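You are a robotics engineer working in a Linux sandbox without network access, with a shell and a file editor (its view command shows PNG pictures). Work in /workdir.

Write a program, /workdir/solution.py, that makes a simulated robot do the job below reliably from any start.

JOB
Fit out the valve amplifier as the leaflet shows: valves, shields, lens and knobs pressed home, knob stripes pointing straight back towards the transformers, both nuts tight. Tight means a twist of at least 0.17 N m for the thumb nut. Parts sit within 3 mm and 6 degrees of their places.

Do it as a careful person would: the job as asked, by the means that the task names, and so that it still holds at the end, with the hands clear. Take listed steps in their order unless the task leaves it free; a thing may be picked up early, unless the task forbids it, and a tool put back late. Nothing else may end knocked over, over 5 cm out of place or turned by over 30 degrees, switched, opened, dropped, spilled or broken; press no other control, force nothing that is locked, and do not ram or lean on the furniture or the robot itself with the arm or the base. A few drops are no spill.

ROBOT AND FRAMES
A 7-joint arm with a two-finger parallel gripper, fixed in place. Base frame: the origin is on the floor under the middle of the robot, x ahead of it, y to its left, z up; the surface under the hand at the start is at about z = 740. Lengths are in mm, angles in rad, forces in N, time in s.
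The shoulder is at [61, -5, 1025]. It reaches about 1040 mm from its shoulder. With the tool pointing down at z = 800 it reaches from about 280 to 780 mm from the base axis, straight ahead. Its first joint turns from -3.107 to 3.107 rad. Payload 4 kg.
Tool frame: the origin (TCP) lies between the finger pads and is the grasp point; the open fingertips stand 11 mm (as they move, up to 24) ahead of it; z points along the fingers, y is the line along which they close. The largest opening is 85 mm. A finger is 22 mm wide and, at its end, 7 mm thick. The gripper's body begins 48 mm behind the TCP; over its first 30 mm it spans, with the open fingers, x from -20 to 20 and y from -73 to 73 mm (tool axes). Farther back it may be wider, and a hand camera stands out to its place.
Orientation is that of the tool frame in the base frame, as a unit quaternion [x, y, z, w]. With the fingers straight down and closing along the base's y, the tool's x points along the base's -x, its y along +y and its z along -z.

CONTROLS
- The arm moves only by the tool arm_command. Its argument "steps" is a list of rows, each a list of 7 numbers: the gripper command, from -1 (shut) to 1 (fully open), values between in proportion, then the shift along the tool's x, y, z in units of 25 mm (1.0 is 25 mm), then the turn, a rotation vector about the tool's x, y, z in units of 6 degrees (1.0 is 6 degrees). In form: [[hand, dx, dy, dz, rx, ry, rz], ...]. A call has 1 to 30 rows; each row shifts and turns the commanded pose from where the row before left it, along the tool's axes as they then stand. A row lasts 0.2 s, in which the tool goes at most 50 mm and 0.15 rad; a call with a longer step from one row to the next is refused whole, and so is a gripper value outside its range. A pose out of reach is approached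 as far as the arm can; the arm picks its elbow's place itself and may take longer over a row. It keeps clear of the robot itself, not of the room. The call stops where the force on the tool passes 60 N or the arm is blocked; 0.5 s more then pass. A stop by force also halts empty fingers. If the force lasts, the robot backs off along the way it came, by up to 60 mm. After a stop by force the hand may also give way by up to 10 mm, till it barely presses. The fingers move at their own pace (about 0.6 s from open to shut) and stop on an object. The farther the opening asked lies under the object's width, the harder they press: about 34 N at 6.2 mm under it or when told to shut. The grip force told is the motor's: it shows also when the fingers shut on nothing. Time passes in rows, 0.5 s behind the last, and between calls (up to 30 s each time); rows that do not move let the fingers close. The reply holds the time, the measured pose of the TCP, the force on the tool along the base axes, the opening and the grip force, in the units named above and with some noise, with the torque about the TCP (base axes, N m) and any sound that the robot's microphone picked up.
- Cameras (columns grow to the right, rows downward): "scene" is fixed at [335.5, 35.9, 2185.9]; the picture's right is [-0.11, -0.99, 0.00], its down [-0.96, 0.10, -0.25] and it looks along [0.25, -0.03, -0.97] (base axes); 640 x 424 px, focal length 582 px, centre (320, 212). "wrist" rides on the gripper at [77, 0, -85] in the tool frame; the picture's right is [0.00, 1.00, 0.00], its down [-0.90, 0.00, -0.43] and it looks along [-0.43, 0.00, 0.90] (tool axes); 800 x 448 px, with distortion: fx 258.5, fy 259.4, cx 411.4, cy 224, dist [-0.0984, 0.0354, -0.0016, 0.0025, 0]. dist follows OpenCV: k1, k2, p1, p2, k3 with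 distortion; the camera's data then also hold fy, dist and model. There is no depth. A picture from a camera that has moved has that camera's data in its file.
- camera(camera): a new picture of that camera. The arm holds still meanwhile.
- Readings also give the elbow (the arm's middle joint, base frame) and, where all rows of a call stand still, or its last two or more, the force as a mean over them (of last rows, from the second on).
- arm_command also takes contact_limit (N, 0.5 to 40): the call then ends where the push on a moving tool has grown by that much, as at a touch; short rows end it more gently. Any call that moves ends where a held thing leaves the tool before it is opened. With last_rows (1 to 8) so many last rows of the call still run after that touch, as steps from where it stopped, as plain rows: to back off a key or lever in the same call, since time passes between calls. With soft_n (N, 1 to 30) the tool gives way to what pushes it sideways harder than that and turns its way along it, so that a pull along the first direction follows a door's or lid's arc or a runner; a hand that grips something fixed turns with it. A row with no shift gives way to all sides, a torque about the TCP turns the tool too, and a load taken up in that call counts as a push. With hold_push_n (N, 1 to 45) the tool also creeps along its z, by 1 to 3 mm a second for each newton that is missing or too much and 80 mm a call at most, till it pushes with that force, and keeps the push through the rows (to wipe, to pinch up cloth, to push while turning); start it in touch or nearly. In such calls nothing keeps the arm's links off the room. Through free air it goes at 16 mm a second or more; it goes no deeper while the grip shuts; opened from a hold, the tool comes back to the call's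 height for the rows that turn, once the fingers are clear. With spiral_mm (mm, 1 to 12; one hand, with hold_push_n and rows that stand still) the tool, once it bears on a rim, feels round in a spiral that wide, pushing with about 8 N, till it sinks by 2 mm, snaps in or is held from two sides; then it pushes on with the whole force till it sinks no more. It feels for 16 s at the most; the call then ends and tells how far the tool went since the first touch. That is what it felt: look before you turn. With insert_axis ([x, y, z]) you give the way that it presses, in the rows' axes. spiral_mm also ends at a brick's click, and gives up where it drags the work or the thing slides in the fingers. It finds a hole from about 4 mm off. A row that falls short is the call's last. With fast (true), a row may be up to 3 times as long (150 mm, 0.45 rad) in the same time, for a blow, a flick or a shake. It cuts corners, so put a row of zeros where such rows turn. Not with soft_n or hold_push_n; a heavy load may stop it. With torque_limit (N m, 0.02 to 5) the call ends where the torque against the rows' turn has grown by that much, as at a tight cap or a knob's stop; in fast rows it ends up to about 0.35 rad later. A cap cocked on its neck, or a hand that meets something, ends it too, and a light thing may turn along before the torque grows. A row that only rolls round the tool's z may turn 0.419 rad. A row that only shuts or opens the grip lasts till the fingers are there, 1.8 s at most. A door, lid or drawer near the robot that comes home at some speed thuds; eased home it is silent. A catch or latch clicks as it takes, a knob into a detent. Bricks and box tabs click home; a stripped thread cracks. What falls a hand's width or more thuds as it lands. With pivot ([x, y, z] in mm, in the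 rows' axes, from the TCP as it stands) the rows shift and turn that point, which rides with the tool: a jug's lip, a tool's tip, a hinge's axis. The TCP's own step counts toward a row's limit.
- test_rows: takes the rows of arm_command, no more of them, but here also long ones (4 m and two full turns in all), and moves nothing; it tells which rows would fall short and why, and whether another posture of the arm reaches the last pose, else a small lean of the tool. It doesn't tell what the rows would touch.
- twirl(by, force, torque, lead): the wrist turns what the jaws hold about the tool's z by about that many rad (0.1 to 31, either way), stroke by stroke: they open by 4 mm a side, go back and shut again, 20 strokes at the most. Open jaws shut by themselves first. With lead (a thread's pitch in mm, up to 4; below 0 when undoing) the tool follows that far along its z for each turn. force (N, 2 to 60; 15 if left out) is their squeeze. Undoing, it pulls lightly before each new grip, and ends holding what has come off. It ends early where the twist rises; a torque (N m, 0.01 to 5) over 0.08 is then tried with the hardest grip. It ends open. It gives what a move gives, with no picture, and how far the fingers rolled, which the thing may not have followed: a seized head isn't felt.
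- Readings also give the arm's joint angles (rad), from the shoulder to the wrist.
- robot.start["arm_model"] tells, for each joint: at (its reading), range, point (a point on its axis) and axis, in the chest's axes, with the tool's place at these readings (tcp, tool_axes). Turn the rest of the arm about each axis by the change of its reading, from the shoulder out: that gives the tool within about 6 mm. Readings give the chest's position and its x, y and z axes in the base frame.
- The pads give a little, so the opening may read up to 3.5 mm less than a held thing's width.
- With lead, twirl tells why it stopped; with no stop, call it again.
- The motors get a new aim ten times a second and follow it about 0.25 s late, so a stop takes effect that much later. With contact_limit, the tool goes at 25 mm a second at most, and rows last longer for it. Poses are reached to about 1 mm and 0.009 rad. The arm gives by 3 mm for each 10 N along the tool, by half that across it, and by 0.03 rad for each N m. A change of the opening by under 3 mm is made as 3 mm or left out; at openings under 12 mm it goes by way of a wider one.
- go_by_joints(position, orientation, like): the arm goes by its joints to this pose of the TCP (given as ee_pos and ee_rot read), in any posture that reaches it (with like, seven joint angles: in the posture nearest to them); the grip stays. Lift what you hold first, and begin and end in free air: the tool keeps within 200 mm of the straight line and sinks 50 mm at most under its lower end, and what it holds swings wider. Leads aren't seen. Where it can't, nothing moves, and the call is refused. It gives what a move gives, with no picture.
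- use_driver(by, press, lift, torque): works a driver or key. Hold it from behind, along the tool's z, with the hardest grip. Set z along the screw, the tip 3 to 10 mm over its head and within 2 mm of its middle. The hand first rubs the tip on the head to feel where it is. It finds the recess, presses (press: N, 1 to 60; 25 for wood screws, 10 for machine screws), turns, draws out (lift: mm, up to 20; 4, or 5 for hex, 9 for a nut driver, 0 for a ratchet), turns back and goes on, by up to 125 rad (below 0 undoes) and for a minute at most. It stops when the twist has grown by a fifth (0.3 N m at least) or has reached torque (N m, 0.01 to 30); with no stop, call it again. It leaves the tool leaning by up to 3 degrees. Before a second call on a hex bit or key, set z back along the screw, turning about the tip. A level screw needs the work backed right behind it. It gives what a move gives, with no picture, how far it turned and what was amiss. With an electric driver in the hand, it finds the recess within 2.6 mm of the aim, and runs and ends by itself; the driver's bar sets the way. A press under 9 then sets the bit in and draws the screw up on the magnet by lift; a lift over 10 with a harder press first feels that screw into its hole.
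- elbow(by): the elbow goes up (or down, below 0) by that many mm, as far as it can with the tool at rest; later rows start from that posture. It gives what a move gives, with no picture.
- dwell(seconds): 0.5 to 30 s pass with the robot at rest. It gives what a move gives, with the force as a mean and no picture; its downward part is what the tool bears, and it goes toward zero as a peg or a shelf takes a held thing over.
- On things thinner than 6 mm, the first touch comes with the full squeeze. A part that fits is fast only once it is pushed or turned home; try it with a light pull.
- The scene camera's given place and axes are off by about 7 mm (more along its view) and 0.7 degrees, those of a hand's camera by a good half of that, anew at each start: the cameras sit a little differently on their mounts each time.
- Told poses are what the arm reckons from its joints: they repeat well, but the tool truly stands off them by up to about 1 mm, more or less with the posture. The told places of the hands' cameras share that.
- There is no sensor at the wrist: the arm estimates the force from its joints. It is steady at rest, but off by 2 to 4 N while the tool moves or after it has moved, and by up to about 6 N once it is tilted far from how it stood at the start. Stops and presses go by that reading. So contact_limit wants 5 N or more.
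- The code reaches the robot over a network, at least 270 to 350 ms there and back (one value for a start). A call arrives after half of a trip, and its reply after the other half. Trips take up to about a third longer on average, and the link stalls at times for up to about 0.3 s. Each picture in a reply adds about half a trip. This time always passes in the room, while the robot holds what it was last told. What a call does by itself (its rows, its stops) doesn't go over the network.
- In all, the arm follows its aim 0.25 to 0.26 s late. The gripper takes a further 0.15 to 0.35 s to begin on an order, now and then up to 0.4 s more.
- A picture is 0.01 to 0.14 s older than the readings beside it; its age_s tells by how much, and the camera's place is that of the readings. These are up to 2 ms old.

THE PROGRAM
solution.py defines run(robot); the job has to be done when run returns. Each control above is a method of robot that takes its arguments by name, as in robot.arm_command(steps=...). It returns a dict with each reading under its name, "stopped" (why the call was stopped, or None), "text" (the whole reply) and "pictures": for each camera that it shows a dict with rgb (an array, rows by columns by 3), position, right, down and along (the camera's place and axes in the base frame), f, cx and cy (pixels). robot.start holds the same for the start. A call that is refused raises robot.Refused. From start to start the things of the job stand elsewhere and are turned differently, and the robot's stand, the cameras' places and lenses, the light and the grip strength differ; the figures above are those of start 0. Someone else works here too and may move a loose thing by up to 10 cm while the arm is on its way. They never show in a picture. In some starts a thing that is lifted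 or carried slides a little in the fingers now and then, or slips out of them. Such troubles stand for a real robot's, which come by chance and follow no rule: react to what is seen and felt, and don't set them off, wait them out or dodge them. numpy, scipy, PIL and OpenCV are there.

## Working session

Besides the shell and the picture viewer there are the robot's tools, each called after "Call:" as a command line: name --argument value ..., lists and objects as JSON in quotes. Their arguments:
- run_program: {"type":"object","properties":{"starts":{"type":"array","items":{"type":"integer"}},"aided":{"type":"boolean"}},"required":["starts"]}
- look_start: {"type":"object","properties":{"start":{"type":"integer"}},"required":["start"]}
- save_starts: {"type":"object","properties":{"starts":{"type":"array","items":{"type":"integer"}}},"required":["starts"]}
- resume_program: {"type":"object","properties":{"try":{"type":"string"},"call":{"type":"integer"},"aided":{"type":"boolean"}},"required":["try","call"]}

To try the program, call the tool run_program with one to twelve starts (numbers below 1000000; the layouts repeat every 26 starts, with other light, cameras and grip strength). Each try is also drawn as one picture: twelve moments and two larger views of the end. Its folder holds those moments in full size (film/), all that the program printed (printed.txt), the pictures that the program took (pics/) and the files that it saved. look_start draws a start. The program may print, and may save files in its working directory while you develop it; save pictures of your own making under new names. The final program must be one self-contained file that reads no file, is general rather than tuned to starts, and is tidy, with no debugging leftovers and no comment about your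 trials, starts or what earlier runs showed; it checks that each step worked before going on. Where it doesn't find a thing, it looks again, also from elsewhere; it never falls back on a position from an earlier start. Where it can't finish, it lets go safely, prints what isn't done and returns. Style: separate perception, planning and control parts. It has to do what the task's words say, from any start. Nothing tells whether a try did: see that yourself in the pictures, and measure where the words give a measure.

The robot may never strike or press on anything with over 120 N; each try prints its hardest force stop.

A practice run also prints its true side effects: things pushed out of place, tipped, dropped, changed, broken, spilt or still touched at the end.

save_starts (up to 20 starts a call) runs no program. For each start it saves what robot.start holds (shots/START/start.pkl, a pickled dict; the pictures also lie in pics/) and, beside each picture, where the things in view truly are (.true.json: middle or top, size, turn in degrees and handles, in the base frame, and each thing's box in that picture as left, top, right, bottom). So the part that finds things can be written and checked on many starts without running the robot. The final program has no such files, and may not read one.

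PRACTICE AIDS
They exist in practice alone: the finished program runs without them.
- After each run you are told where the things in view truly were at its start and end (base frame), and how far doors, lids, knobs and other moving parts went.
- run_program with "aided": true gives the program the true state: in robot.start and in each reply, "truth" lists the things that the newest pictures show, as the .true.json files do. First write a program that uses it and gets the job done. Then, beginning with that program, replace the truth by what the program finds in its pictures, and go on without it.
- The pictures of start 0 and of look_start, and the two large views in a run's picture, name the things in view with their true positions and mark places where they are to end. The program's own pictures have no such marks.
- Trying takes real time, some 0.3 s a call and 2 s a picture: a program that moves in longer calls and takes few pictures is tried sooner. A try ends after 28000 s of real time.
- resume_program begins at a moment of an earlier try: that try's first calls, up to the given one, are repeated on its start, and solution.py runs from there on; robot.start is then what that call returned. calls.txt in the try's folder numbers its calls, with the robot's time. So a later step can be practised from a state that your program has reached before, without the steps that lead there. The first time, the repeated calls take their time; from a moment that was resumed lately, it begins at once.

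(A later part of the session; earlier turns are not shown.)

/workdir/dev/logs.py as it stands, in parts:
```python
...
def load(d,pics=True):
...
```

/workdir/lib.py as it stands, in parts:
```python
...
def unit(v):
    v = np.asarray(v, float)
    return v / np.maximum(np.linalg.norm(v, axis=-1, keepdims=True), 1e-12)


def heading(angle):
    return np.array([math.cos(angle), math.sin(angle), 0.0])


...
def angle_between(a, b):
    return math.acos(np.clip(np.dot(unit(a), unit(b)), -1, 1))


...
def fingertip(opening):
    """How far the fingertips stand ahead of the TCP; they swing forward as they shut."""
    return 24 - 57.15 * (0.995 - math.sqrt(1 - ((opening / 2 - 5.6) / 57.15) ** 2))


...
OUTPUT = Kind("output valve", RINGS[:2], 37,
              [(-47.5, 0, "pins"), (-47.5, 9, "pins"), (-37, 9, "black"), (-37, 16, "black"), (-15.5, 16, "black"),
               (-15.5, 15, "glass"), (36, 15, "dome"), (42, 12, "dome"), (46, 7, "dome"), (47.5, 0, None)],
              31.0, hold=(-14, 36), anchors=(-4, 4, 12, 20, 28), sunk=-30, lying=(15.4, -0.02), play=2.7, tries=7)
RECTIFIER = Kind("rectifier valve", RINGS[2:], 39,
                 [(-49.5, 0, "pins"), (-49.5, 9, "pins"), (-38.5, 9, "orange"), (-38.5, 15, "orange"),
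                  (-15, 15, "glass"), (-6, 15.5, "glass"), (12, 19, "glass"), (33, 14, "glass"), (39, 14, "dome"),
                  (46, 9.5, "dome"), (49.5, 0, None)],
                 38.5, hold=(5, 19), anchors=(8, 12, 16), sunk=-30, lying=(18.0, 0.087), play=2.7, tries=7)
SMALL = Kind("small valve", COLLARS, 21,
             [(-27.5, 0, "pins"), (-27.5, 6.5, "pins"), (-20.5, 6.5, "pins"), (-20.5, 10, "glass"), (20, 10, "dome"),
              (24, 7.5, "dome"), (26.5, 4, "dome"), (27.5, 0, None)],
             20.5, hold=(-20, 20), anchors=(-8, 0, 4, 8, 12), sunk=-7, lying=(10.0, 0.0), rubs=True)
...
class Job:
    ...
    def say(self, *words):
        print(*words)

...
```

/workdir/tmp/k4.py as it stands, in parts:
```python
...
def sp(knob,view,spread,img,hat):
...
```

```bash
cd /workdir && export OMP_NUM_THREADS=1 && cat > tmp/h2.py <<'E'
import sys; sys.path.insert(0,"/workdir")
from dev.data import *
import glob,re
rows=[]
for d in sorted(glob.glob('runs/0[3-5]*')):
    if not os.path.exists(d+'/say.txt') or not os.path.exists(d+'/log.pkl'): continue
    S=open(d+'/say.txt').read().splitlines()
    L={n:(name,a,r) for n,name,a,r in load(d,False)}
    cur=None
    for l in S:
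        m=re.match(r'(\d+) ([a-z ]+) \(.*\) (fit|fetch|shove) \[\s*(-?[\d.]+)\s+(-?[\d.]+)\s*\]',l)
        if m: cur=(m[2],m[3],float(m[4]),float(m[5]),l.split()[-1])
        m=re.match(r'(\d+)\s+gap (-?[\d.]+)',l)
        if m and cur and cur[0] in KINDS:
            n=int(m[1]); k=KINDS[cur[0]]
            if n not in L or n-1 not in L: continue
            r0=L[n-1][2]; r1=L[n][2]
            if not isinstance(r0,dict) or 'finger_gap' not in r0: continue
            op=r0['finger_gap']
            if op<k.width+16: continue
            tn=[t for t,kk in NAMES.items() if kk is k][0]
            T=None
            for j in range(n-1,n-8,-1):
                c=[t for t in (L[j][2].get('truth') or []) if t['name']==tn and np.hypot(t['centre'][0]-cur[2],t['centre'][1]-cur[3])<15] if j in L and isinstance(L[j][2],dict) else []
                if c: T=c[0]; break
            if not T: print(d,n,'no truth',m[2]); continue
            R=Rotation.from_quat(r0['ee_rot']).as_matrix(); p=np.array(r0['ee_pos'])
            y=math.radians(T['yaw']+{OUTPUT:-90,RECTIFIER:-90,SMALL:-90}.get(k,0)); sp=heading(y); c=np.array(T['centre'])
            h=unit(np.cross(R[:,1],Z)); h*=np.sign(h@R[:,2]) or 1
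            skew=math.degrees(math.asin(np.clip(sp@unit(R[:,1]*[1,1,0]),-1,1)))
            tip=p+R[:,2]*(fingertip(k.width)-5)
            print(d[5:],n,k.name,'op',round(op),'skew',round(skew),'along',round((tip-c)@h),'side',round((tip-c)@np.cross(Z,h)),'lean',round(math.degrees(angle_between(R[:,2],-Z))),'roll',round(R[2,1],2),'cost',cur[4],'gap',m[2])
E
python tmp/h2.py
```

```text
runs/030_start0 442 no truth -0.5
runs/030_start0 592 no truth -0.4
runs/030_start1 282 no truth 0.0
runs/030_start2 82 no truth 1.5
runs/030_start2 147 no truth -0.1
runs/030_start23 515 no truth -1.0
runs/030_start8 117 no truth -0.1
runs/032_start1 258 no truth -0.5
runs/032_start12 107 no truth 0.4
runs/032_start12 158 no truth -20.5
runs/032_start12 178 no truth -20.5
runs/032_start12 256 no truth -20.5
runs/032_start12 482 no truth -1.4
runs/032_start13 110 no truth -0.2
runs/032_start3 153 no truth -20.5
runs/032_start3 172 no truth -20.5
runs/032_start3 388 no truth -20.5
runs/032_start4 127 no truth 0.3
runs/032_start4 341 no truth -1.3
runs/032_start6 124 no truth -0.1
033_start16 217 small valve op 50 skew -27 along -12 side -1 lean 22 roll -0.0 cost 5.7 gap -0.4
033_start16 397 valve guard op 64 skew 37 along -41 side -1 lean 39 roll -0.24 cost 8.0 gap -30.0
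033_start16 419 valve guard op 49 skew 35 along -84 side 1 lean 33 roll -0.24 cost 7.8 gap -30.0
033_start16 440 valve guard op 79 skew 36 along -9 side 1 lean 45 roll -0.12 cost 8.1 gap -30.0
033_start16 462 valve guard op 49 skew 45 along -89 side 1 lean 30 roll 0.0 cost 7.1 gap -30.0
033_start16 512 valve guard op 79 skew 45 along -41 side 1 lean 38 roll -0.12 cost 8.3 gap -30.0
033_start16 534 valve guard op 49 skew 45 along -89 side 1 lean 38 roll 0.0 cost 8.3 gap -30.0
033_start16 555 valve guard op 79 skew 45 along -9 side 0 lean 45 roll -0.12 cost 8.8 gap -30.0
033_start16 576 valve guard op 49 skew 44 along -87 side 3 lean 38 roll 0.0 cost 8.4 gap -30.0
033_start16 597 valve guard op 85 skew -37 along -39 side 0 lean 45 roll 0.12 cost 9.8 gap -30.0
033_start18 574 valve shield op 67 skew 42 along -12 side -1 lean 37 roll 0.0 cost 5.9 gap -1.3
runs/033_start18 886 no truth -10.4
033_start19 270 small valve op 45 skew 23 along 2 side -1 lean 31 roll -0.11 cost 5.9 gap 0.3
033_start3 281 small valve op 60 skew 12 along -10 side -12 lean 53 roll -0.12 cost 8.0 gap 0.2
034_start68 89 valve guard op 69 skew 23 along -7 side 0 lean 45 roll 0.0 cost 8.1 gap -30.0
034_start94 69 valve guard op 74 skew 25 along -13 side 0 lean 37 roll 0.0 cost 5.5 gap 0.7
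035_start16 69 valve guard op 69 skew 24 along -11 side 3 lean 38 roll -0.0 cost 5.5 gap 0.4
035_start42 85 valve guard op 79 skew 24 along -21 side 1 lean 38 roll 0.0 cost 5.1 gap 0.5
035_start94 69 valve guard op 69 skew 24 along -15 side 2 lean 38 roll 0.0 cost 5.5 gap 0.1
035_start99 156 valve shield op 48 skew 79 along -14 side -2 lean 61 roll -0.25 cost 7.4 gap -0.9
036_start16 216 small valve op 45 skew -27 along -12 side -1 lean 22 roll 0.0 cost 5.6 gap -0.1
036_start16 598 valve guard op 69 skew 24 along -14 side 2 lean 37 roll 0.0 cost 5.4 gap 0.4
036_start18 361 valve shield op 68 skew 43 along -16 side 0 lean 30 roll 0.0 cost 6.2 gap -0.4
036_start21 476 valve shield op 48 skew -76 along -19 side 1 lean 67 roll 0.12 cost 7.9 gap -0.4
036_start22 105 output valve op 81 skew -46 along 11 side 0 lean 53 roll 0.12 cost 7.7 gap 0.7
036_start49 399 valve shield op 62 skew 67 along 3 side 0 lean 38 roll 0.13 cost 6.0 gap -0.4
039_start100 77 output valve op 80 skew -46 along 9 side 0 lean 53 roll 0.12 cost 7.9 gap 0.2
039_start101 408 valve shield op 62 skew 67 along 3 side 0 lean 38 roll 0.12 cost 6.0 gap -0.1
039_start104 616 valve shield op 68 skew -33 along -10 side 0 lean 53 roll -0.0 cost 6.5 gap 0.0
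039_start105 249 small valve op 54 skew 46 along -8 side -2 lean 23 roll -0.01 cost 6.4 gap 0.7
039_start24 398 small valve op 59 skew -45 along -8 side 0 lean 60 roll 0.12 cost 8.7 gap -3.3
040_start106 80 output valve op 60 skew 22 along 3 side -2 lean 45 roll 0.12 cost 4.8 gap 0.6
040_start107 259 small valve op 45 skew 24 along -12 side 0 lean 60 roll -0.12 cost 7.7 gap 1.6
040_start108 532 valve shield op 68 skew -38 along 5 side 1 lean 53 roll 0.0 cost 6.3 gap -0.1
040_start113 579 valve shield op 69 skew -60 along -7 side 0 lean 53 roll -0.0 cost 6.1 gap -1.0
041_start106 79 output valve op 61 skew 22 along 6 side -2 lean 45 roll 0.12 cost 4.8 gap 1.3
041_start108 372 valve shield op 72 skew -43 along 10 side 0 lean 52 roll -0.01 cost 5.8 gap -1.3
runs/041_start112 543 no truth -24.7
runs/041_start112 577 no truth -24.7
runs/041_start112 642 no truth 0.1
049_start1000 498 valve shield op 67 skew -38 along 7 side 0 lean 45 roll 0.0 cost 5.5 gap -1.0
049_start1004 259 small valve op 54 skew -37 along -11 side -3 lean 22 roll 0.0 cost 5.6 gap -0.5
049_start1004 616 valve guard op 69 skew 24 along -12 side 0 lean 38 roll 0.0 cost 7.8 gap 0.4
049_start28 78 output valve op 50 skew 11 along -2 side -1 lean 47 roll 0.24 cost 7.1 gap 0.9
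049_start29 180 small valve op 75 skew 13 along -17 side -18 lean 30 roll -0.0 cost 8.3 gap -0.2
049_start30 345 valve shield op 73 skew -40 along 11 side -1 lean 52 roll -0.01 cost 5.8 gap -1.0
052_start126 185 output valve op 81 skew 48 along 4 side -2 lean 53 roll -0.13 cost 10.1 gap 0.9
052_start127 379 valve shield op 67 skew 67 along 4 side -2 lean 38 roll 0.12 cost 6.0 gap -1.3
052_start61 420 valve shield op 64 skew -44 along -21 side 2 lean 60 roll 0.0 cost 9.6 gap -28.5
052_start61 851 valve shield op 68 skew -50 along 29 side 2 lean 45 roll 0.12 cost 8.1 gap -28.5
052_start87 425 valve shield op 64 skew -44 along -23 side 2 lean 60 roll 0.0 cost 8.9 gap -28.5
```

```bash
cd /workdir && export OMP_NUM_THREADS=1 && cat > tmp/h3.py <<'E'
import sys; sys.path.insert(0,"/workdir")
from dev.data import *
d=sys.argv[1]; lo,hi=map(int,sys.argv[2:4])
L=load(d,False)
for n,name,a,r in L:
    if isinstance(r,dict) and lo<=n<=hi and name=='arm_command':
        R=Rotation.from_quat(r['ee_rot']).as_matrix()
        if r['ee_pos'][2]>830: continue
        s=f"{np.round(r['ee_pos'],1)} z{R[:,2].round(2)} y{R[:,1].round(2)} gap {r['finger_gap']} F{r['wrist_force']} {(r.get('stopped') or '')[:20]}"
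        t=[(x['centre'],x['yaw']) for x in (r.get('truth') or []) if x['name']=='valve shield' and x['centre'][2]<780]
        print(n,s,t)
E
python tmp/h3.py runs/052_start61 544 835; grep -n "shield" -A3 runs/052_start35/say.txt | tail -42 | cut -d- -f2- | head -60;  grep "shield" runs/052_start87/say.txt
```

```text
550 [948.1 274.5 805.2] z[ 0.91 -0.17 -0.37] y[ 0.36 -0.07  0.93] gap 0.0 F[-0.4, -3.0, -0.4]  [([989.0, 265.0, 754.0], -29.0)]
551 [948.4 273.8 806.7] z[ 0.91 -0.18 -0.38] y[ 0.37 -0.07  0.93] gap 0.0 F[-0.5, -3.5, -0.2]  [([989.0, 265.0, 754.0], -29.0)]
552 [975.9 267.7 795.7] z[ 0.91 -0.17 -0.38] y[ 0.37 -0.07  0.93] gap 0.0 F[-0.9, -2.6, -0.5]  [([989.0, 265.0, 754.0], -29.0)]
553 [975.9 269.1 783.9] z[ 0.91 -0.17 -0.37] y[ 0.36 -0.07  0.93] gap 0.0 F[-0.3, -2.5, -1.0]  [([989.0, 265.0, 754.0], -29.0)]
554 [975.4 268.8 781.9] z[ 0.91 -0.19 -0.37] y[ 0.37 -0.07  0.93] gap 0.0 F[0.6, -2.1, -0.1]  [([991.0, 265.0, 754.0], -29.0)]
555 [975.8 268.5 781.9] z[ 0.91 -0.18 -0.38] y[ 0.37 -0.07  0.93] gap 0.0 F[0.2, -2.9, 2.1]  [([991.0, 264.0, 754.0], -29.0)]
556 [947.1 283.7 779.3] z[ 0.91 -0.18 -0.38] y[ 0.37 -0.07  0.93] gap 0.0 F[0.1, -3.1, 0.6]  [([978.0, 272.0, 754.0], -29.0)]
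557 [947.4 284.1 790.4] z[ 0.91 -0.17 -0.38] y[ 0.37 -0.07  0.93] gap 0.0 F[-0.4, -2.9, 0.7]  [([978.0, 272.0, 754.0], -29.0)]
558 [940.5 285.4 793.5] z[ 0.91 -0.18 -0.38] y[ 0.37 -0.07  0.93] gap 0.0 F[-1.7, -2.5, 0.0]  [([978.0, 272.0, 754.0], -29.0)]
580 [937.  278.1 806.5] z[ 0.92 -0.12 -0.38] y[ 0.38 -0.05  0.92] gap 0.0 F[-0.3, -2.1, -0.5]  [([978.0, 272.0, 754.0], -29.0)]
581 [936.5 278.6 805.9] z[ 0.92 -0.12 -0.38] y[ 0.37 -0.05  0.93] gap 0.0 F[0.6, -2.3, 0.2]  [([978.0, 272.0, 754.0], -29.0)]
582 [964.3 274.  795.7] z[ 0.92 -0.12 -0.37] y[ 0.37 -0.05  0.93] gap 0.0 F[0.4, -4.0, -0.4]  [([978.0, 272.0, 754.0], -29.0)]
583 [964.  275.3 783.3] z[ 0.92 -0.12 -0.37] y[ 0.37 -0.05  0.93] gap 0.0 F[0.4, -4.0, 1.3]  [([978.0, 272.0, 754.0], -29.0)]
584 [965.  274.4 782.6] z[ 0.92 -0.12 -0.37] y[ 0.37 -0.05  0.93] gap 0.0 F[-0.3, -3.3, 1.1]  [([978.0, 272.0, 754.0], -29.0)]
585 [964.8 274.9 782.2] z[ 0.92 -0.12 -0.37] y[ 0.37 -0.05  0.93] gap 0.0 F[-0.5, -4.6, 4.1]  [([978.0, 272.0, 754.0], -29.0)]
586 [936.5 291.9 780.2] z[ 0.92 -0.12 -0.38] y[ 0.37 -0.05  0.93] gap 0.0 F[0.1, -2.5, 0.0]  [([965.0, 279.0, 754.0], -29.0)]
587 [936.3 291.6 790.1] z[ 0.92 -0.12 -0.38] y[ 0.37 -0.05  0.93] gap 0.0 F[0.2, -2.6, -1.3]  [([965.0, 279.0, 754.0], -29.0)]
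588 [928.7 292.8 793.5] z[ 0.92 -0.12 -0.38] y[ 0.37 -0.05  0.93] gap 0.0 F[0.8, -4.1, -1.3]  [([965.0, 279.0, 754.0], -29.0)]
608 [928.3 284.9 811.5] z[ 0.86 -0.1  -0.5 ] y[ 0.5  -0.06  0.87] gap 0.0 F[2.0, -0.7, -1.0]  [([965.0, 279.0, 754.0], -29.0)]
609 [953.5 280.5 796. ] z[ 0.86 -0.1  -0.5 ] y[ 0.5  -0.05  0.87] gap 0.0 F[0.0, -1.8, 0.6]  [([965.0, 279.0, 754.0], -29.0)]
610 [954.  281.5 785.7] z[ 0.86 -0.1  -0.5 ] y[ 0.5  -0.06  0.87] gap 0.0 F[-0.1, -3.0, -0.4]  [([965.0, 279.0, 754.0], -29.0)]
611 [954.  281.5 783.8] z[ 0.86 -0.1  -0.5 ] y[ 0.5  -0.06  0.87] gap 0.0 F[0.1, -2.7, 0.2]  [([965.0, 279.0, 754.0], -29.0)]
612 [954.2 281.4 783.7] z[ 0.86 -0.1  -0.5 ] y[ 0.5  -0.06  0.87] gap 0.0 F[-0.6, -3.2, 2.6]  [([965.0, 279.0, 754.0], -29.0)]
613 [924.7 297.9 781.3] z[ 0.86 -0.11 -0.5 ] y[ 0.49 -0.06  0.87] gap 0.0 F[1.8, -3.8, 0.8]  [([950.0, 287.0, 754.0], 151.0)]
614 [925.  298.  790.5] z[ 0.86 -0.11 -0.5 ] y[ 0.49 -0.06  0.87] gap 0.0 F[1.2, -4.6, -0.4]  [([961.0, 281.0, 754.0], -29.0)]
615 [913.7 299.  797.5] z[ 0.86 -0.11 -0.5 ] y[ 0.49 -0.06  0.87] gap 0.0 F[0.7, -3.4, -0.8]  [([961.0, 281.0, 754.0], -29.0)]
635 [923.6 287.1 811. ] z[ 0.86 -0.1  -0.5 ] y[ 0.5  -0.06  0.87] gap 0.0 F[1.0, -1.7, -1.8]  [([961.0, 281.0, 754.0], -29.0)]
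636 [925.2 285.2 811.6] z[ 0.86 -0.1  -0.5 ] y[ 0.49 -0.06  0.87] gap 0.0 F[0.7, -1.4, -1.8]  [([961.0, 281.0, 754.0], -29.0)]
637 [950.7 284.2 795.9] z[ 0.86 -0.1  -0.5 ] y[ 0.5  -0.06  0.87] gap 0.0 F[0.2, -1.7, 1.4]  [([961.0, 281.0, 754.0], -29.0)]
638 [950.4 284.1 786. ] z[ 0.86 -0.1  -0.5 ] y[ 0.5  -0.06  0.87] gap 0.0 F[0.6, -1.0, 2.0]  [([961.0, 281.0, 754.0], -29.0)]
639 [950.1 282.6 783.9] z[ 0.86 -0.11 -0.5 ] y[ 0.49 -0.06  0.87] gap 0.0 F[0.8, -1.3, 2.9]  [([959.0, 283.0, 754.0], -29.0)]
640 [951.3 283.2 783.6] z[ 0.86 -0.1  -0.5 ] y[ 0.5  -0.06  0.87] gap 0.0 F[0.6, -2.9, 5.8]  [([959.0, 283.0, 754.0], -29.0)]
641 [921.1 301.4 781.5] z[ 0.86 -0.1  -0.5 ] y[ 0.5  -0.06  0.86] gap 0.0 F[1.8, -4.0, 1.2]  [([944.0, 292.0, 754.0], 151.0)]
642 [921.1 300.6 790.7] z[ 0.86 -0.1  -0.5 ] y[ 0.5  -0.06  0.86] gap 0.0 F[2.3, -1.3, -1.9]  [([971.0, 277.0, 754.0], -29.0)]
643 [910.  301.9 797.3] z[ 0.86 -0.1  -0.5 ] y[ 0.5  -0.06  0.86] gap 0.0 F[4.1, -2.6, -1.9]  [([974.0, 276.0, 754.0], -29.0)]
663 [937.6 279.1 811.2] z[ 0.87 -0.07 -0.5 ] y[ 0.49 -0.03  0.87] gap 0.0 F[-1.2, -1.1, 1.0]  [([974.0, 276.0, 754.0], -29.0)]
664 [937.8 278.6 811.2] z[ 0.86 -0.06 -0.5 ] y[ 0.5  -0.04  0.86] gap 0.0 F[-0.6, -2.1, 0.2]  [([974.0, 276.0, 754.0], -29.0)]
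665 [963.2 277.9 797.1] z[ 0.86 -0.07 -0.5 ] y[ 0.5  -0.04  0.86] gap 0.0 F[0.8, -1.9, 0.4]  [([974.0, 276.0, 754.0], -29.0)]
666 [963.8 277.4 785.4] z[ 0.86 -0.06 -0.5 ] y[ 0.5  -0.03  0.87] gap 0.0 F[0.8, -3.1, -0.3]  [([972.0, 277.0, 754.0], -29.0)]
667 [964.1 276.7 783.9] z[ 0.87 -0.07 -0.5 ] y[ 0.5  -0.04  0.87] gap 0.0 F[1.7, -3.1, 0.5]  [([973.0, 276.0, 754.0], -29.0)]
668 [964.3 276.8 783.8] z[ 0.86 -0.06 -0.5 ] y[ 0.5  -0.03  0.87] gap 0.0 F[0.8, -4.2, 3.1]  [([973.0, 276.0, 754.0], -29.0)]
669 [934.3 293.8 781.4] z[ 0.86 -0.06 -0.5 ] y[ 0.5  -0.03  0.86] gap 0.0 F[1.1, -1.7, 1.6]  [([958.0, 285.0, 754.0], -29.0)]
670 [934.2 293.9 791. ] z[ 0.86 -0.06 -0.5 ] y[ 0.5  -0.03  0.87] gap 0.0 F[0.7, -1.4, -0.1]  [([974.0, 276.0, 754.0], -29.0)]
671 [923.5 294.4 797.7] z[ 0.86 -0.06 -0.5 ] y[ 0.5  -0.03  0.87] gap 0.0 F[1.5, -2.7, 0.5]  [([974.0, 276.0, 754.0], -29.0)]
720 [936.8 279.1 810.9] z[ 0.86 -0.06 -0.5 ] y[ 0.5  -0.04  0.86] gap 0.0 F[0.0, -2.9, -0.7]  [([974.0, 276.0, 754.0], -29.0)]
721 [936.9 280.1 811. ] z[ 0.86 -0.06 -0.5 ] y[ 0.5  -0.04  0.87] gap 0.0 F[-0.2, -2.3, -1.6]  [([974.0, 276.0, 754.0], -29.0)]
722 [963.4 276.5 797. ] z[ 0.87 -0.06 -0.5 ] y[ 0.5  -0.04  0.87] gap 0.0 F[0.9, -1.8, -1.1]  [([974.0, 276.0, 754.0], -29.0)]
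723 [963.4 277.9 785.2] z[ 0.86 -0.06 -0.5 ] y[ 0.5  -0.03  0.86] gap 0.0 F[1.2, -3.0, -0.8]  [([974.0, 276.0, 754.0], -29.0)]
724 [963.  278.3 783.5] z[ 0.86 -0.07 -0.5 ] y[ 0.5  -0.04  0.87] gap 0.0 F[0.4, -1.9, -0.4]  [([974.0, 276.0, 754.0], -29.0)]
725 [963.5 278.  783.4] z[ 0.86 -0.06 -0.5 ] y[ 0.5  -0.03  0.86] gap 0.0 F[-0.1, -2.2, 1.6]  [([974.0, 276.0, 754.0], -29.0)]
726 [934.3 291.6 781.7] z[ 0.86 -0.06 -0.5 ] y[ 0.5  -0.03  0.87] gap 0.0 F[-0.5, -3.3, 0.7]  [([960.0, 284.0, 754.0], -29.0)]
727 [933.5 292.9 790.9] z[ 0.86 -0.06 -0.5 ] y[ 0.5  -0.03  0.86] gap 0.0 F[-0.2, -2.9, -1.6]  [([962.0, 283.0, 754.0], -29.0)]
728 [922.6 294.  798.5] z[ 0.86 -0.06 -0.5 ] y[ 0.5  -0.03  0.87] gap 0.0 F[0.9, -3.8, -0.8]  [([962.0, 283.0, 754.0], -29.0)]
748 [925.3 286.2 811. ] z[ 0.86 -0.05 -0.5 ] y[ 0.5  -0.03  0.87] gap 0.0 F[1.1, -1.1, 1.0]  [([962.0, 283.0, 754.0], -29.0)]
749 [924.5 285.4 811.9] z[ 0.86 -0.06 -0.5 ] y[ 0.5  -0.03  0.86] gap 0.0 F[1.8, -0.9, 0.9]  [([962.0, 283.0, 754.0], -29.0)]
750 [951.2 284.7 797.1] z[ 0.86 -0.05 -0.5 ] y[ 0.5  -0.03  0.87] gap 0.0 F[2.1, -2.9, 0.4]  [([962.0, 283.0, 754.0], -29.0)]
751 [950.4 284.4 784.8] z[ 0.87 -0.05 -0.5 ] y[ 0.49 -0.03  0.87] gap 0.0 F[1.5, -1.8, 0.2]  [([961.0, 283.0, 754.0], -29.0)]
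752 [951.2 284.9 784.4] z[ 0.86 -0.05 -0.5 ] y[ 0.5  -0.03  0.87] gap 0.0 F[0.7, -1.4, 0.7]  [([961.0, 283.0, 754.0], -29.0)]
753 [950.5 285.  783.7] z[ 0.87 -0.05 -0.5 ] y[ 0.5  -0.03  0.87] gap 0.0 F[1.0, -1.5, 3.5]  [([960.0, 283.0, 754.0], -29.0)]
754 [921.6 300.9 781.4] z[ 0.86 -0.05 -0.5 ] y[ 0.5  -0.03  0.87] gap 0.0 F[1.4, -2.7, 2.5]  [([946.0, 291.0, 754.0], 151.0)]
755 [922.  300.6 790.4] z[ 0.86 -0.05 -0.5 ] y[ 0.5  -0.03  0.87] gap 0.0 F[0.2, -2.4, -0.5]  [([962.0, 282.0, 754.0], -29.0)]
756 [910.8 301.7 797.9] z[ 0.86 -0.05 -0.5 ] y[ 0.5  -0.03  0.87] gap 0.0 F[1.6, -2.7, 0.4]  [([962.0, 282.0, 754.0], -29.0)]
776 [925.3 286.2 810.8] z[ 0.87 -0.06 -0.5 ] y[ 0.49 -0.03  0.87] gap 0.0 F[0.8, -1.4, -0.3]  [([962.0, 282.0, 754.0], -29.0)]
777 [925.9 285.5 812.3] z[ 0.86 -0.06 -0.5 ] y[ 0.5  -0.03  0.87] gap 0.0 F[0.3, -1.4, 0.3]  [([962.0, 282.0, 754.0], -29.0)]
778 [950.7 284.1 796.8] z[ 0.86 -0.05 -0.5 ] y[ 0.5  -0.03  0.87] gap 0.0 F[-0.4, -2.4, 0.9]  [([962.0, 282.0, 754.0], -29.0)]
779 [951.9 285.1 785.8] z[ 0.86 -0.06 -0.51] y[ 0.5  -0.04  0.86] gap 0.0 F[-1.0, -3.7, 1.0]  [([955.0, 287.0, 754.0], 151.0)]
780 [950.8 284.  782.6] z[ 0.87 -0.05 -0.49] y[ 0.49 -0.03  0.87] gap 0.0 F[-1.0, -2.8, 0.9]  [([944.0, 293.0, 754.0], 151.0)]
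781 [950.8 283.6 781.6] z[ 0.86 -0.06 -0.5 ] y[ 0.5  -0.03  0.87] gap 0.0 F[-1.4, -2.7, 0.8]  [([944.0, 293.0, 754.0], 151.0)]
782 [923.9 299.5 784.5] z[ 0.87 -0.06 -0.5 ] y[ 0.5  -0.03  0.87] gap 0.0 F[0.1, -3.7, 3.2]  [([933.0, 299.0, 754.0], 151.0)]
783 [922.6 299.7 791.5] z[ 0.86 -0.06 -0.5 ] y[ 0.5  -0.03  0.87] gap 0.0 F[0.3, -2.4, -0.2]  [([944.0, 293.0, 754.0], 151.0)]
784 [912.7 300.5 797.7] z[ 0.86 -0.06 -0.5 ] y[ 0.5  -0.03  0.87] gap 0.0 F[-0.9, -2.6, -0.6]  [([944.0, 293.0, 754.0], 151.0)]
824 [906.  299.4 810.9] z[ 0.86 -0.13 -0.5 ] y[ 0.49 -0.07  0.87] gap 0.0 F[0.2, -1.6, -0.7]  [([944.0, 293.0, 754.0], 151.0)]
825 [907.  299.8 812.5] z[ 0.86 -0.13 -0.5 ] y[ 0.49 -0.07  0.87] gap 0.0 F[-0.2, -1.6, -1.3]  [([944.0, 293.0, 754.0], 151.0)]
826 [932.1 294.2 796.1] z[ 0.85 -0.13 -0.5 ] y[ 0.5  -0.08  0.86] gap 0.0 F[-0.6, -0.6, 0.5]  [([944.0, 293.0, 754.0], 151.0)]
827 [932.7 295.4 784.8] z[ 0.86 -0.13 -0.5 ] y[ 0.49 -0.07  0.87] gap 0.0 F[0.8, -2.8, 0.0]  [([941.0, 294.0, 754.0], 151.0)]
828 [932.  294.9 784.2] z[ 0.86 -0.13 -0.5 ] y[ 0.49 -0.07  0.87] gap 0.0 F[0.8, -2.3, 0.3]  [([942.0, 294.0, 754.0], 151.0)]
829 [932.8 295.4 783.8] z[ 0.86 -0.13 -0.5 ] y[ 0.49 -0.08  0.87] gap 0.0 F[0.0, -2.7, 2.9]  [([942.0, 294.0, 754.0], 151.0)]
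830 [902.8 312.6 781.5] z[ 0.86 -0.13 -0.5 ] y[ 0.49 -0.07  0.87] gap 0.0 F[0.5, -3.7, 1.3]  [([927.0, 302.0, 754.0], 151.0)]
831 [903.3 311.7 790.5] z[ 0.85 -0.13 -0.5 ] y[ 0.5  -0.08  0.86] gap 0.0 F[0.3, -2.7, -0.9]  [([927.0, 302.0, 754.0], 151.0)]
832 [892.7 313.  797.5] z[ 0.85 -0.13 -0.5 ] y[ 0.5  -0.08  0.86] gap 0.0 F[0.9, -2.2, -0.9]  [([927.0, 302.0, 754.0], 151.0)]
75, -42) fit [424. 177.] 0 4.9
295   seen 0.71 moved 0.7 1 None
299   gap 0.0 off [ 0.   0.1 -0.3]
305   touch [ 0.4 -0.6  2.6]
-
42) fetch [787. 405.] 0 2.8
319   seen 0.80 moved 1.2 5 None
323   gap -0.8 off [ 0.4 -0.5 -0.7]
328   laid [ 0.6  0.2 -2.1]
42) fit [435. 300.] 0 4.8
337   seen 0.83 moved 1.6 3 None
341   gap -0.8 off [ 0.6 -0.8  0.3]
348   touch [-0.4 -1.  -0.1]
-
15, -42) shove [883. 249.] 0 0
365   seen 0.73 moved 0.8 1 None
373   shoved [-0.8 -0.3  2. ]
15, -42) shove [875. 255.] 0 0
387   seen 0.82 moved 0.4 1 None
395   shoved [ 0.4 -0.6  4. ]
15, -42) shove [862. 267.] 0 0
409   seen 0.75 moved 0.1 0 None
414   shoved [0.2 0.2 1.6]
15, -42) fetch [928. 315.] 0 5.2
429   seen 0.83 moved 1.3 2 None
434   gap -0.8 off [0.1 0.7 0.6]
440   laid [ 0.5  0.7 -1.4]
15, -42) fit [435. 300.] 0 4.3
448   seen 0.76 moved 1.4 1 None
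453   gap -0.8 off [ 0.2 -0.2 -0. ]
461   touch [-0.3 -0.2 11.7]
285 valve shield (-75, -42) fit [423. 177.] 0 4.9
315 valve shield (45, -42) fetch [785. 404.] 0 2.8
333 valve shield (45, -42) fit [434. 301.] 0 4.8
368 valve shield (-15, -42) shove [881. 249.] 0 0
394 valve shield (-15, -42) shove [868. 261.] 0 0
416 valve shield (-15, -42) fetch [857. 271.] 0 8.9
436 valve shield (-15, -42) shove [877. 286.] 0 0
455 valve shield (-15, -42) fetch [903. 328.] 0 5.8
472 valve shield (-15, -42) fit [434. 301.] 0 4.3
```

```bash
cd /workdir && export OMP_NUM_THREADS=1 && cat > tmp/h4.py <<'E'
import sys; sys.path.insert(0,"/workdir")
from dev.data import *
import glob,re
for d in sorted(sum((glob.glob(a) for a in sys.argv[1:]),[])):
    if not os.path.exists(d+'/say.txt') or not os.path.exists(d+'/log.pkl'): continue
    S=open(d+'/say.txt').read().splitlines()
    if not any('shoved' in l for l in S): continue
    L={n:(name,a,r) for n,name,a,r in load(d,False)}
    cur=None
    for l in S:
        m=re.match(r'(\d+) ([a-z ]+) \(.*\) (fit|fetch|shove) \[\s*(-?[\d.]+)\s+(-?[\d.]+)\s*\]',l)
        if m: cur=(m[2],m[3],float(m[4]),float(m[5]),int(m[1]))
        m=re.match(r'(\d+)\s+shoved',l)
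        if m and cur and cur[0] in KINDS:
            n=int(m[1]); k=KINDS[cur[0]]
            tn=[t for t,kk in NAMES.items() if kk is k][0]
            def T(j):
                c=[t for t in (L[j][2].get('truth') or []) if t['name']==tn and t['centre'][2]<780] if j in L and isinstance(L[j][2],dict) else []
                c.sort(key=lambda t:np.hypot(t['centre'][0]-cur[2],t['centre'][1]-cur[3]))
                return c[0] if c else None
            drag='contact_limit' not in L[n][1]
            e=n-1 if drag else n
            try:
                p0,p1=np.array(L[e-1][2]['ee_pos']),np.array(L[e][2]['ee_pos']); R=Rotation.from_quat(L[e][2]['ee_rot']).as_matrix()
            except Exception: continue
            run=(p1-p0)*[1,1,0]; u=unit(run)
            t0=T(e-4) or T(e-3) or T(e-2); t1=T(e); t2=T(e+2) or T(e+1)
            if not(t0 and t1 and t2): print(d[5:],n,k.name,'drag' if drag else 'push','no truth'); continue
            y=math.radians(t0['yaw']+{OUTPUT:-90,RECTIFIER:-90,SMALL:-90}.get(k,0))
            mv=lambda t:round((np.array(t['centre'])-t0['centre'])@u)
            print(d[5:],n,k.name,'drag' if drag else 'push','gap',round(L[e][2]['finger_gap']),'lean',round(math.degrees(angle_between(R[:,2],-Z))),'roll',round(R[2,1],2),'fwd',round(u@unit(R[:,2]*[1,1,0]),2),'axis',round(abs(u@heading(y)),2),'run',round(np.linalg.norm(run)),'dz',round(p1[2]-p0[2],1),'moved',mv(t1),mv(t2))
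E
python tmp/h4.py 'runs/0[3-5]*'
```

```text
030_start1 515 valve shield push gap 0 lean 30 roll 0.5 fwd 0.1 axis 0.47 run 95 dz 0.4 moved 0 0
030_start23 100 output valve drag gap 0 lean 15 roll -0.27 fwd 1.0 axis 0.06 run 9 dz -28.8 moved 1 16
030_start23 429 small valve drag gap 0 lean 0 roll 0.0 fwd 0.26 axis 0.95 run 0 dz -29.6 moved 0 5
032_start9 474 valve shield push gap 0 lean 60 roll 0.62 fwd 0.46 axis 0.67 run 13 dz -20.2 moved 0 0
032_start9 535 valve shield push gap 0 lean 60 roll 0.61 fwd 0.41 axis 0.71 run 13 dz -20.4 moved 0 0
032_start9 576 valve shield push gap 0 lean 60 roll 0.62 fwd 0.44 axis 0.99 run 86 dz -5.9 moved 76 77
033_start16 618 valve guard push gap 0 lean 60 roll 0.0 fwd 0.6 axis 0.97 run 72 dz -0.3 moved 7 7
033_start18 173 output valve push gap 0 lean 15 roll -0.0 fwd -0.99 axis 0.96 run 58 dz 0.1 moved 39 40
033_start21 373 valve shield drag gap 0 lean 60 roll 0.87 fwd 0.99 axis 0.94 run 26 dz -17.3 moved 2 44
034_start16 49 valve guard push gap 0 lean 45 roll 0.5 fwd -0.94 axis 0.03 run 67 dz 0.9 moved 32 32
034_start21 50 valve shield drag gap 41 lean 77 roll -0.98 fwd -0.99 axis 1.0 run 24 dz -3.9 moved 17 9
034_start21 71 valve shield drag gap 40 lean 77 roll 0.97 fwd -1.0 axis 0.01 run 39 dz -3.1 moved 19 22
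034_start21 94 valve shield drag gap 0 lean 60 roll 0.87 fwd -1.0 axis 0.02 run 52 dz -1.0 moved 18 18
034_start42 65 valve guard push gap 0 lean 45 roll -0.5 fwd -0.94 axis 0.0 run 66 dz 2.7 moved 31 31
034_start42 126 valve guard push gap 0 lean 30 roll -0.35 fwd -0.78 axis 0.0 run 31 dz -0.4 moved 33 33
034_start47 52 valve shield drag gap 40 lean 77 roll 0.97 fwd -1.0 axis 1.0 run 25 dz -3.5 moved 5 5
034_start47 76 valve shield drag gap 40 lean 77 roll -0.97 fwd -0.99 axis 0.09 run 38 dz -2.9 moved 6 6
034_start47 98 valve shield drag gap 0 lean 68 roll -0.93 fwd -0.97 axis 0.02 run 39 dz -0.6 moved 5 5
034_start47 123 valve shield drag gap 0 lean 68 roll 0.93 fwd -0.94 axis 0.04 run 40 dz 0.4 moved 0 0
034_start47 145 valve shield drag gap 0 lean 68 roll 0.93 fwd -0.96 axis 0.01 run 40 dz 0.4 moved 0 0
034_start47 167 valve shield drag gap 0 lean 68 roll 0.93 fwd -0.96 axis 0.03 run 40 dz 0.1 moved 9 8
034_start68 50 valve guard push gap 0 lean 45 roll 0.5 fwd -0.95 axis 0.02 run 67 dz 1.1 moved 31 31
034_start68 109 valve guard push gap 0 lean 45 roll -0.0 fwd -0.12 axis 0.04 run 38 dz 0.2 moved 9 9
034_start73 50 valve shield drag gap 41 lean 77 roll -0.97 fwd -1.0 axis 0.99 run 25 dz -4.6 moved 16 13
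034_start73 72 valve shield drag gap 0 lean 68 roll -0.93 fwd -0.96 axis 0.02 run 40 dz -0.1 moved 18 17
034_start73 97 valve shield drag gap 0 lean 60 roll 0.86 fwd -0.96 axis 0.01 run 55 dz -0.3 moved 16 16
034_start94 50 valve guard push gap 0 lean 45 roll 0.5 fwd -0.95 axis 0.01 run 67 dz -1.6 moved 28 29
034_start99 50 valve shield drag gap 40 lean 77 roll -0.97 fwd -1.0 axis 1.0 run 25 dz -5.9 moved 6 4
034_start99 106 valve shield drag gap 0 lean 60 roll -0.0 fwd -0.79 axis 0.08 run 25 dz 2.3 moved 2 2
034_start99 129 valve shield drag gap 0 lean 68 roll -0.0 fwd -0.75 axis 0.12 run 24 dz 0.7 moved 3 6
034_start99 153 valve shield drag gap 40 lean 60 roll 0.0 fwd -0.74 axis 1.0 run 33 dz -4.6 moved 7 7
035_start16 50 valve guard push gap 0 lean 45 roll 0.5 fwd -0.94 axis 0.01 run 65 dz 1.0 moved 30 30
035_start21 50 valve shield drag gap 41 lean 77 roll -0.97 fwd -0.38 axis 0.51 run 21 dz -0.5 moved 12 8
035_start21 72 valve shield drag gap 80 lean 68 roll 0.0 fwd 0.37 axis 1.0 run 33 dz -2.4 moved 13 13
035_start21 97 valve shield drag gap 80 lean 60 roll -0.0 fwd 0.47 axis 1.0 run 31 dz -3.3 moved 5 -4
035_start21 123 valve shield drag gap 80 lean 60 roll 0.0 fwd 0.44 axis 1.0 run 33 dz -1.7 moved 21 4
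035_start21 149 valve shield drag gap 80 lean 60 roll 0.0 fwd 0.46 axis 1.0 run 34 dz -0.9 moved 12 12
035_start42 65 valve guard push gap 0 lean 45 roll -0.5 fwd -0.94 axis 0.01 run 66 dz 1.6 moved 31 31
035_start47 52 valve shield drag gap 40 lean 77 roll -0.97 fwd -0.35 axis 0.48 run 21 dz -1.7 moved 11 13
035_start47 74 valve shield drag gap 80 lean 60 roll -0.0 fwd 0.41 axis 1.0 run 33 dz -1.0 moved 5 5
035_start47 100 valve shield drag gap 80 lean 60 roll -0.0 fwd 0.45 axis 1.0 run 33 dz -2.9 moved 18 -2
035_start47 126 valve shield drag gap 80 lean 60 roll 0.0 fwd 0.43 axis 1.0 run 33 dz -1.6 moved 20 4
035_start47 152 valve shield drag gap 80 lean 60 roll -0.01 fwd 0.46 axis 1.0 run 31 dz -2.8 moved 7 7
035_start68 50 valve guard push gap 0 lean 45 roll -0.0 fwd -0.97 axis 0.01 run 103 dz -1.1 moved 49 49
035_start73 50 valve shield drag gap 40 lean 77 roll -0.97 fwd -0.35 axis 0.48 run 20 dz -0.8 moved 11 12
035_start73 72 valve shield drag gap 80 lean 60 roll -0.01 fwd 0.46 axis 1.0 run 32 dz -2.5 moved 17 17
035_start73 107 valve shield drag gap 0 lean 68 roll 0.93 fwd -0.99 axis 0.09 run 19 dz 0.4 moved 3 5
035_start94 50 valve guard push gap 0 lean 45 roll 0.5 fwd -0.94 axis 0.02 run 66 dz 0.0 moved 28 29
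035_start99 136 valve shield drag gap 40 lean 77 roll -0.98 fwd -0.43 axis 0.55 run 20 dz -1.2 moved 11 58
036_start16 579 valve guard push gap 0 lean 45 roll 0.5 fwd -0.94 axis 0.01 run 67 dz 2.5 moved 30 31
036_start21 400 valve shield drag gap 40 lean 77 roll 0.97 fwd 0.15 axis 0.0 run 21 dz -0.9 moved 10 12
036_start21 426 valve shield drag gap 80 lean 68 roll -0.0 fwd 0.43 axis 1.0 run 33 dz -3.8 moved 9 4
036_start21 452 valve shield drag gap 80 lean 68 roll 0.0 fwd 0.43 axis 1.0 run 34 dz 0.2 moved 17 17
036_start24 137 small valve push gap 0 lean 0 roll -0.01 fwd 0.0 axis 0.7 run 20 dz 0.2 moved 69 69
036_start24 185 small valve drag gap 0 lean 0 roll -0.0 fwd -1.0 axis 0.03 run 10 dz 0.4 moved 4 4
036_start24 204 small valve push gap 0 lean 30 roll 0.0 fwd 0.05 axis 0.98 run 65 dz 1.1 moved 53 54
036_start24 224 small valve push gap 0 lean 15 roll -0.18 fwd -0.6 axis 0.97 run 16 dz -0.1 moved 118 118
036_start24 290 small valve push gap 0 lean 45 roll 0.71 fwd -0.74 axis 0.68 run 8 dz -0.4 moved 119 119
036_start25 178 small valve drag gap 0 lean 0 roll 0.0 fwd 0.75 axis 0.05 run 33 dz -1.5 moved 16 18
036_start25 228 small valve drag gap 0 lean 0 roll -0.0 fwd 0.83 axis 0.0 run 32 dz -2.2 moved 17 18
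036_start49 135 output valve drag gap 0 lean 15 roll 0.26 fwd 0.94 axis 0.01 run 33 dz -2.0 moved 10 10
036_start49 307 small valve drag gap 0 lean 0 roll -0.0 fwd -0.18 axis 0.0 run 33 dz 0.4 moved 16 18
038_start7 584 knob push gap 0 lean 15 roll -0.26 fwd -0.76 axis 0.68 run 8 dz -0.8 moved 0 0
038_start7 672 knob push gap 0 lean 30 roll 0.35 fwd -0.64 axis 1.0 run 55 dz -0.6 moved 0 0
038_start7 703 knob push gap 0 lean 0 roll -0.0 fwd -0.96 axis 0.97 run 21 dz 0.4 moved 0 0
038_start7 755 knob push gap 0 lean 15 roll -0.0 fwd 0.97 axis 0.95 run 1 dz -4.9 moved 0 0
038_start7 807 knob push gap 0 lean 0 roll -0.01 fwd -0.09 axis 0.99 run 16 dz 0.5 moved 0 0
039_start101 99 output valve drag gap 0 lean 15 roll -0.26 fwd 0.96 axis 0.06 run 32 dz -2.3 moved 9 9
039_start101 330 small valve drag gap 0 lean 0 roll -0.01 fwd -0.16 axis 0.03 run 33 dz 0.5 moved 16 18
039_start102 154 small valve push gap 0 lean 0 roll 0.0 fwd -0.99 axis 0.71 run 19 dz -0.1 moved 81 81
039_start102 203 small valve drag gap 0 lean 0 roll -0.0 fwd 0.03 axis 0.01 run 11 dz 0.4 moved 5 4
039_start102 223 small valve push gap 0 lean 15 roll 0.19 fwd -0.57 axis 0.99 run 4 dz -0.1 moved 107 108
039_start102 277 small valve push gap 0 lean 60 roll 0.61 fwd -0.06 axis 0.97 run 35 dz -0.1 moved 51 51
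039_start102 297 small valve push gap 0 lean 45 roll 0.71 fwd -0.44 axis 0.96 run 12 dz -0.9 moved 67 67
039_start103 184 small valve drag gap 0 lean 0 roll 0.0 fwd 0.82 axis 0.01 run 33 dz -3.0 moved 14 14
039_start103 233 small valve drag gap 0 lean 0 roll -0.0 fwd -0.74 axis 0.0 run 32 dz -3.0 moved 17 18
039_start104 475 small valve push no truth
039_start22 100 output valve push gap 0 lean 45 roll 0.0 fwd -1.0 axis 0.01 run 88 dz -0.7 moved 59 59
039_start24 260 small valve push gap 0 lean 0 roll 0.0 fwd -0.53 axis 0.67 run 20 dz -0.6 moved 85 85
039_start24 306 small valve push gap 0 lean 15 roll -0.26 fwd 1.0 axis 0.97 run 70 dz -0.2 moved 64 64
039_start24 379 small valve push gap 0 lean 45 roll 0.71 fwd -0.49 axis 0.97 run 35 dz 1.1 moved 77 77
040_start108 299 small valve drag gap 0 lean 0 roll 0.0 fwd 0.84 axis 0.01 run 33 dz -2.1 moved 13 13
040_start113 494 valve shield drag gap 0 lean 45 roll -0.71 fwd -0.91 axis 0.07 run 33 dz -1.0 moved 18 18
040_start113 513 valve shield push gap 0 lean 60 roll 0.61 fwd 0.64 axis 0.24 run 120 dz 0.0 moved 21 21
040_start113 538 valve shield drag gap 0 lean 60 roll 0.87 fwd -0.92 axis 1.0 run 33 dz -2.0 moved 17 17
040_start113 557 valve shield push gap 0 lean 68 roll -0.0 fwd 0.54 axis 0.0 run 97 dz 0.3 moved 67 67
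041_start107 429 small valve drag gap 0 lean 0 roll 0.0 fwd -0.62 axis 0.01 run 34 dz -1.8 moved 17 18
041_start108 213 small valve drag gap 0 lean 0 roll -0.0 fwd -0.86 axis 0.03 run 33 dz -1.6 moved 9 9
049_start1000 378 small valve push gap 0 lean 0 roll 0.0 fwd -0.26 axis 1.0 run 91 dz -0.1 moved 84 84
049_start1004 598 valve guard push gap 0 lean 60 roll 0.0 fwd -1.0 axis 0.0 run 83 dz 0.3 moved 29 30
049_start30 233 small valve drag gap 0 lean 0 roll -0.0 fwd -0.53 axis 0.0 run 33 dz -2.3 moved 13 13
052_start125 368 valve shield drag gap 40 lean 77 roll 0.97 fwd 0.1 axis 0.04 run 21 dz -0.8 moved 10 11
052_start125 404 valve shield drag gap 40 lean 77 roll 0.0 fwd -0.99 axis 0.03 run 20 dz 2.1 moved 7 9
052_start125 430 valve shield drag gap 80 lean 77 roll 0.0 fwd -0.96 axis 0.02 run 32 dz 0.1 moved 6 8
052_start127 99 output valve drag gap 0 lean 15 roll -0.25 fwd 0.97 axis 0.01 run 32 dz -2.2 moved 9 9
052_start127 273 small valve drag gap 0 lean 0 roll 0.0 fwd -0.28 axis 0.01 run 32 dz 0.3 moved 16 18
052_start128 137 small valve push gap 0 lean 0 roll 0.0 fwd -0.78 axis 0.68 run 19 dz 0.1 moved 70 70
052_start128 205 small valve drag gap 0 lean 0 roll -0.0 fwd -0.68 axis 0.0 run 9 dz 0.0 moved 4 4
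052_start128 224 small valve push gap 0 lean 15 roll 0.19 fwd -0.68 axis 0.98 run 119 dz 0.8 moved 101 102
052_start128 274 small valve push gap 0 lean 60 roll 0.61 fwd -0.07 axis 0.97 run 35 dz 0.1 moved 58 58
052_start128 294 small valve push gap 0 lean 45 roll 0.5 fwd -0.46 axis 0.99 run 8 dz 0.1 moved 117 117
052_start129 251 small valve drag gap 0 lean 0 roll -0.01 fwd 0.36 axis 0.0 run 32 dz -1.2 moved 17 14
052_start129 301 small valve drag gap 0 lean 0 roll -0.0 fwd 0.82 axis 0.01 run 32 dz -3.2 moved 13 13
052_start35 373 valve shield drag gap 0 lean 45 roll -0.7 fwd -0.94 axis 0.03 run 34 dz -4.9 moved 10 10
052_start35 395 valve shield drag gap 0 lean 45 roll 0.71 fwd -0.95 axis 1.0 run 32 dz -2.5 moved 16 18
052_start35 414 valve shield push gap 0 lean 45 roll -0.0 fwd 0.36 axis 0.0 run 92 dz 1.4 moved 80 80
052_start61 378 valve shield drag gap 0 lean 45 roll -0.71 fwd -0.95 axis 0.04 run 33 dz -1.9 moved 18 18
052_start61 401 valve shield drag gap 0 lean 30 roll 0.5 fwd -0.77 axis 1.0 run 34 dz -1.8 moved 17 14
052_start61 443 valve shield drag gap 0 lean 60 roll 0.86 fwd -0.95 axis 1.0 run 34 dz -3.0 moved 14 15
052_start61 466 valve shield drag gap 0 lean 45 roll 0.71 fwd -0.95 axis 1.0 run 34 dz -2.7 moved 17 13
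052_start61 485 valve shield push gap 0 lean 45 roll 0.71 fwd 0.35 axis 0.04 run 65 dz 1.5 moved 59 59
052_start61 557 valve shield drag gap 0 lean 68 roll 0.93 fwd -0.96 axis 1.0 run 32 dz -2.6 moved 13 13
052_start61 587 valve shield drag gap 0 lean 68 roll 0.93 fwd -0.92 axis 1.0 run 33 dz -2.0 moved 15 15
052_start61 614 valve shield drag gap 0 lean 60 roll 0.87 fwd -0.93 axis 1.0 run 34 dz -2.4 moved 17 4
052_start61 642 valve shield drag gap 0 lean 60 roll 0.86 fwd -0.91 axis 1.0 run 35 dz -2.1 moved 20 -14
052_start61 670 valve shield drag gap 0 lean 60 roll 0.86 fwd -0.9 axis 1.0 run 34 dz -2.4 moved 18 0
052_start61 727 valve shield drag gap 0 lean 60 roll 0.87 fwd -0.93 axis 1.0 run 32 dz -1.7 moved 16 14
052_start61 755 valve shield drag gap 0 lean 60 roll 0.87 fwd -0.9 axis 1.0 run 33 dz -2.3 moved 18 0
052_start61 783 valve shield drag gap 0 lean 60 roll 0.87 fwd -0.89 axis 1.0 run 31 dz 2.9 moved 34 21
052_start61 831 valve shield drag gap 0 lean 60 roll 0.87 fwd -0.93 axis 1.0 run 35 dz -2.3 moved 19 19
052_start87 384 valve shield drag gap 0 lean 45 roll -0.7 fwd -0.94 axis 0.01 run 33 dz -3.3 moved 17 18
052_start87 406 valve shield drag gap 0 lean 30 roll 0.5 fwd -0.8 axis 1.0 run 34 dz -3.4 moved 14 14
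052_start87 444 valve shield push gap 0 lean 45 roll 0.71 fwd 0.29 axis 0.01 run 57 dz 0.3 moved 49 49
```

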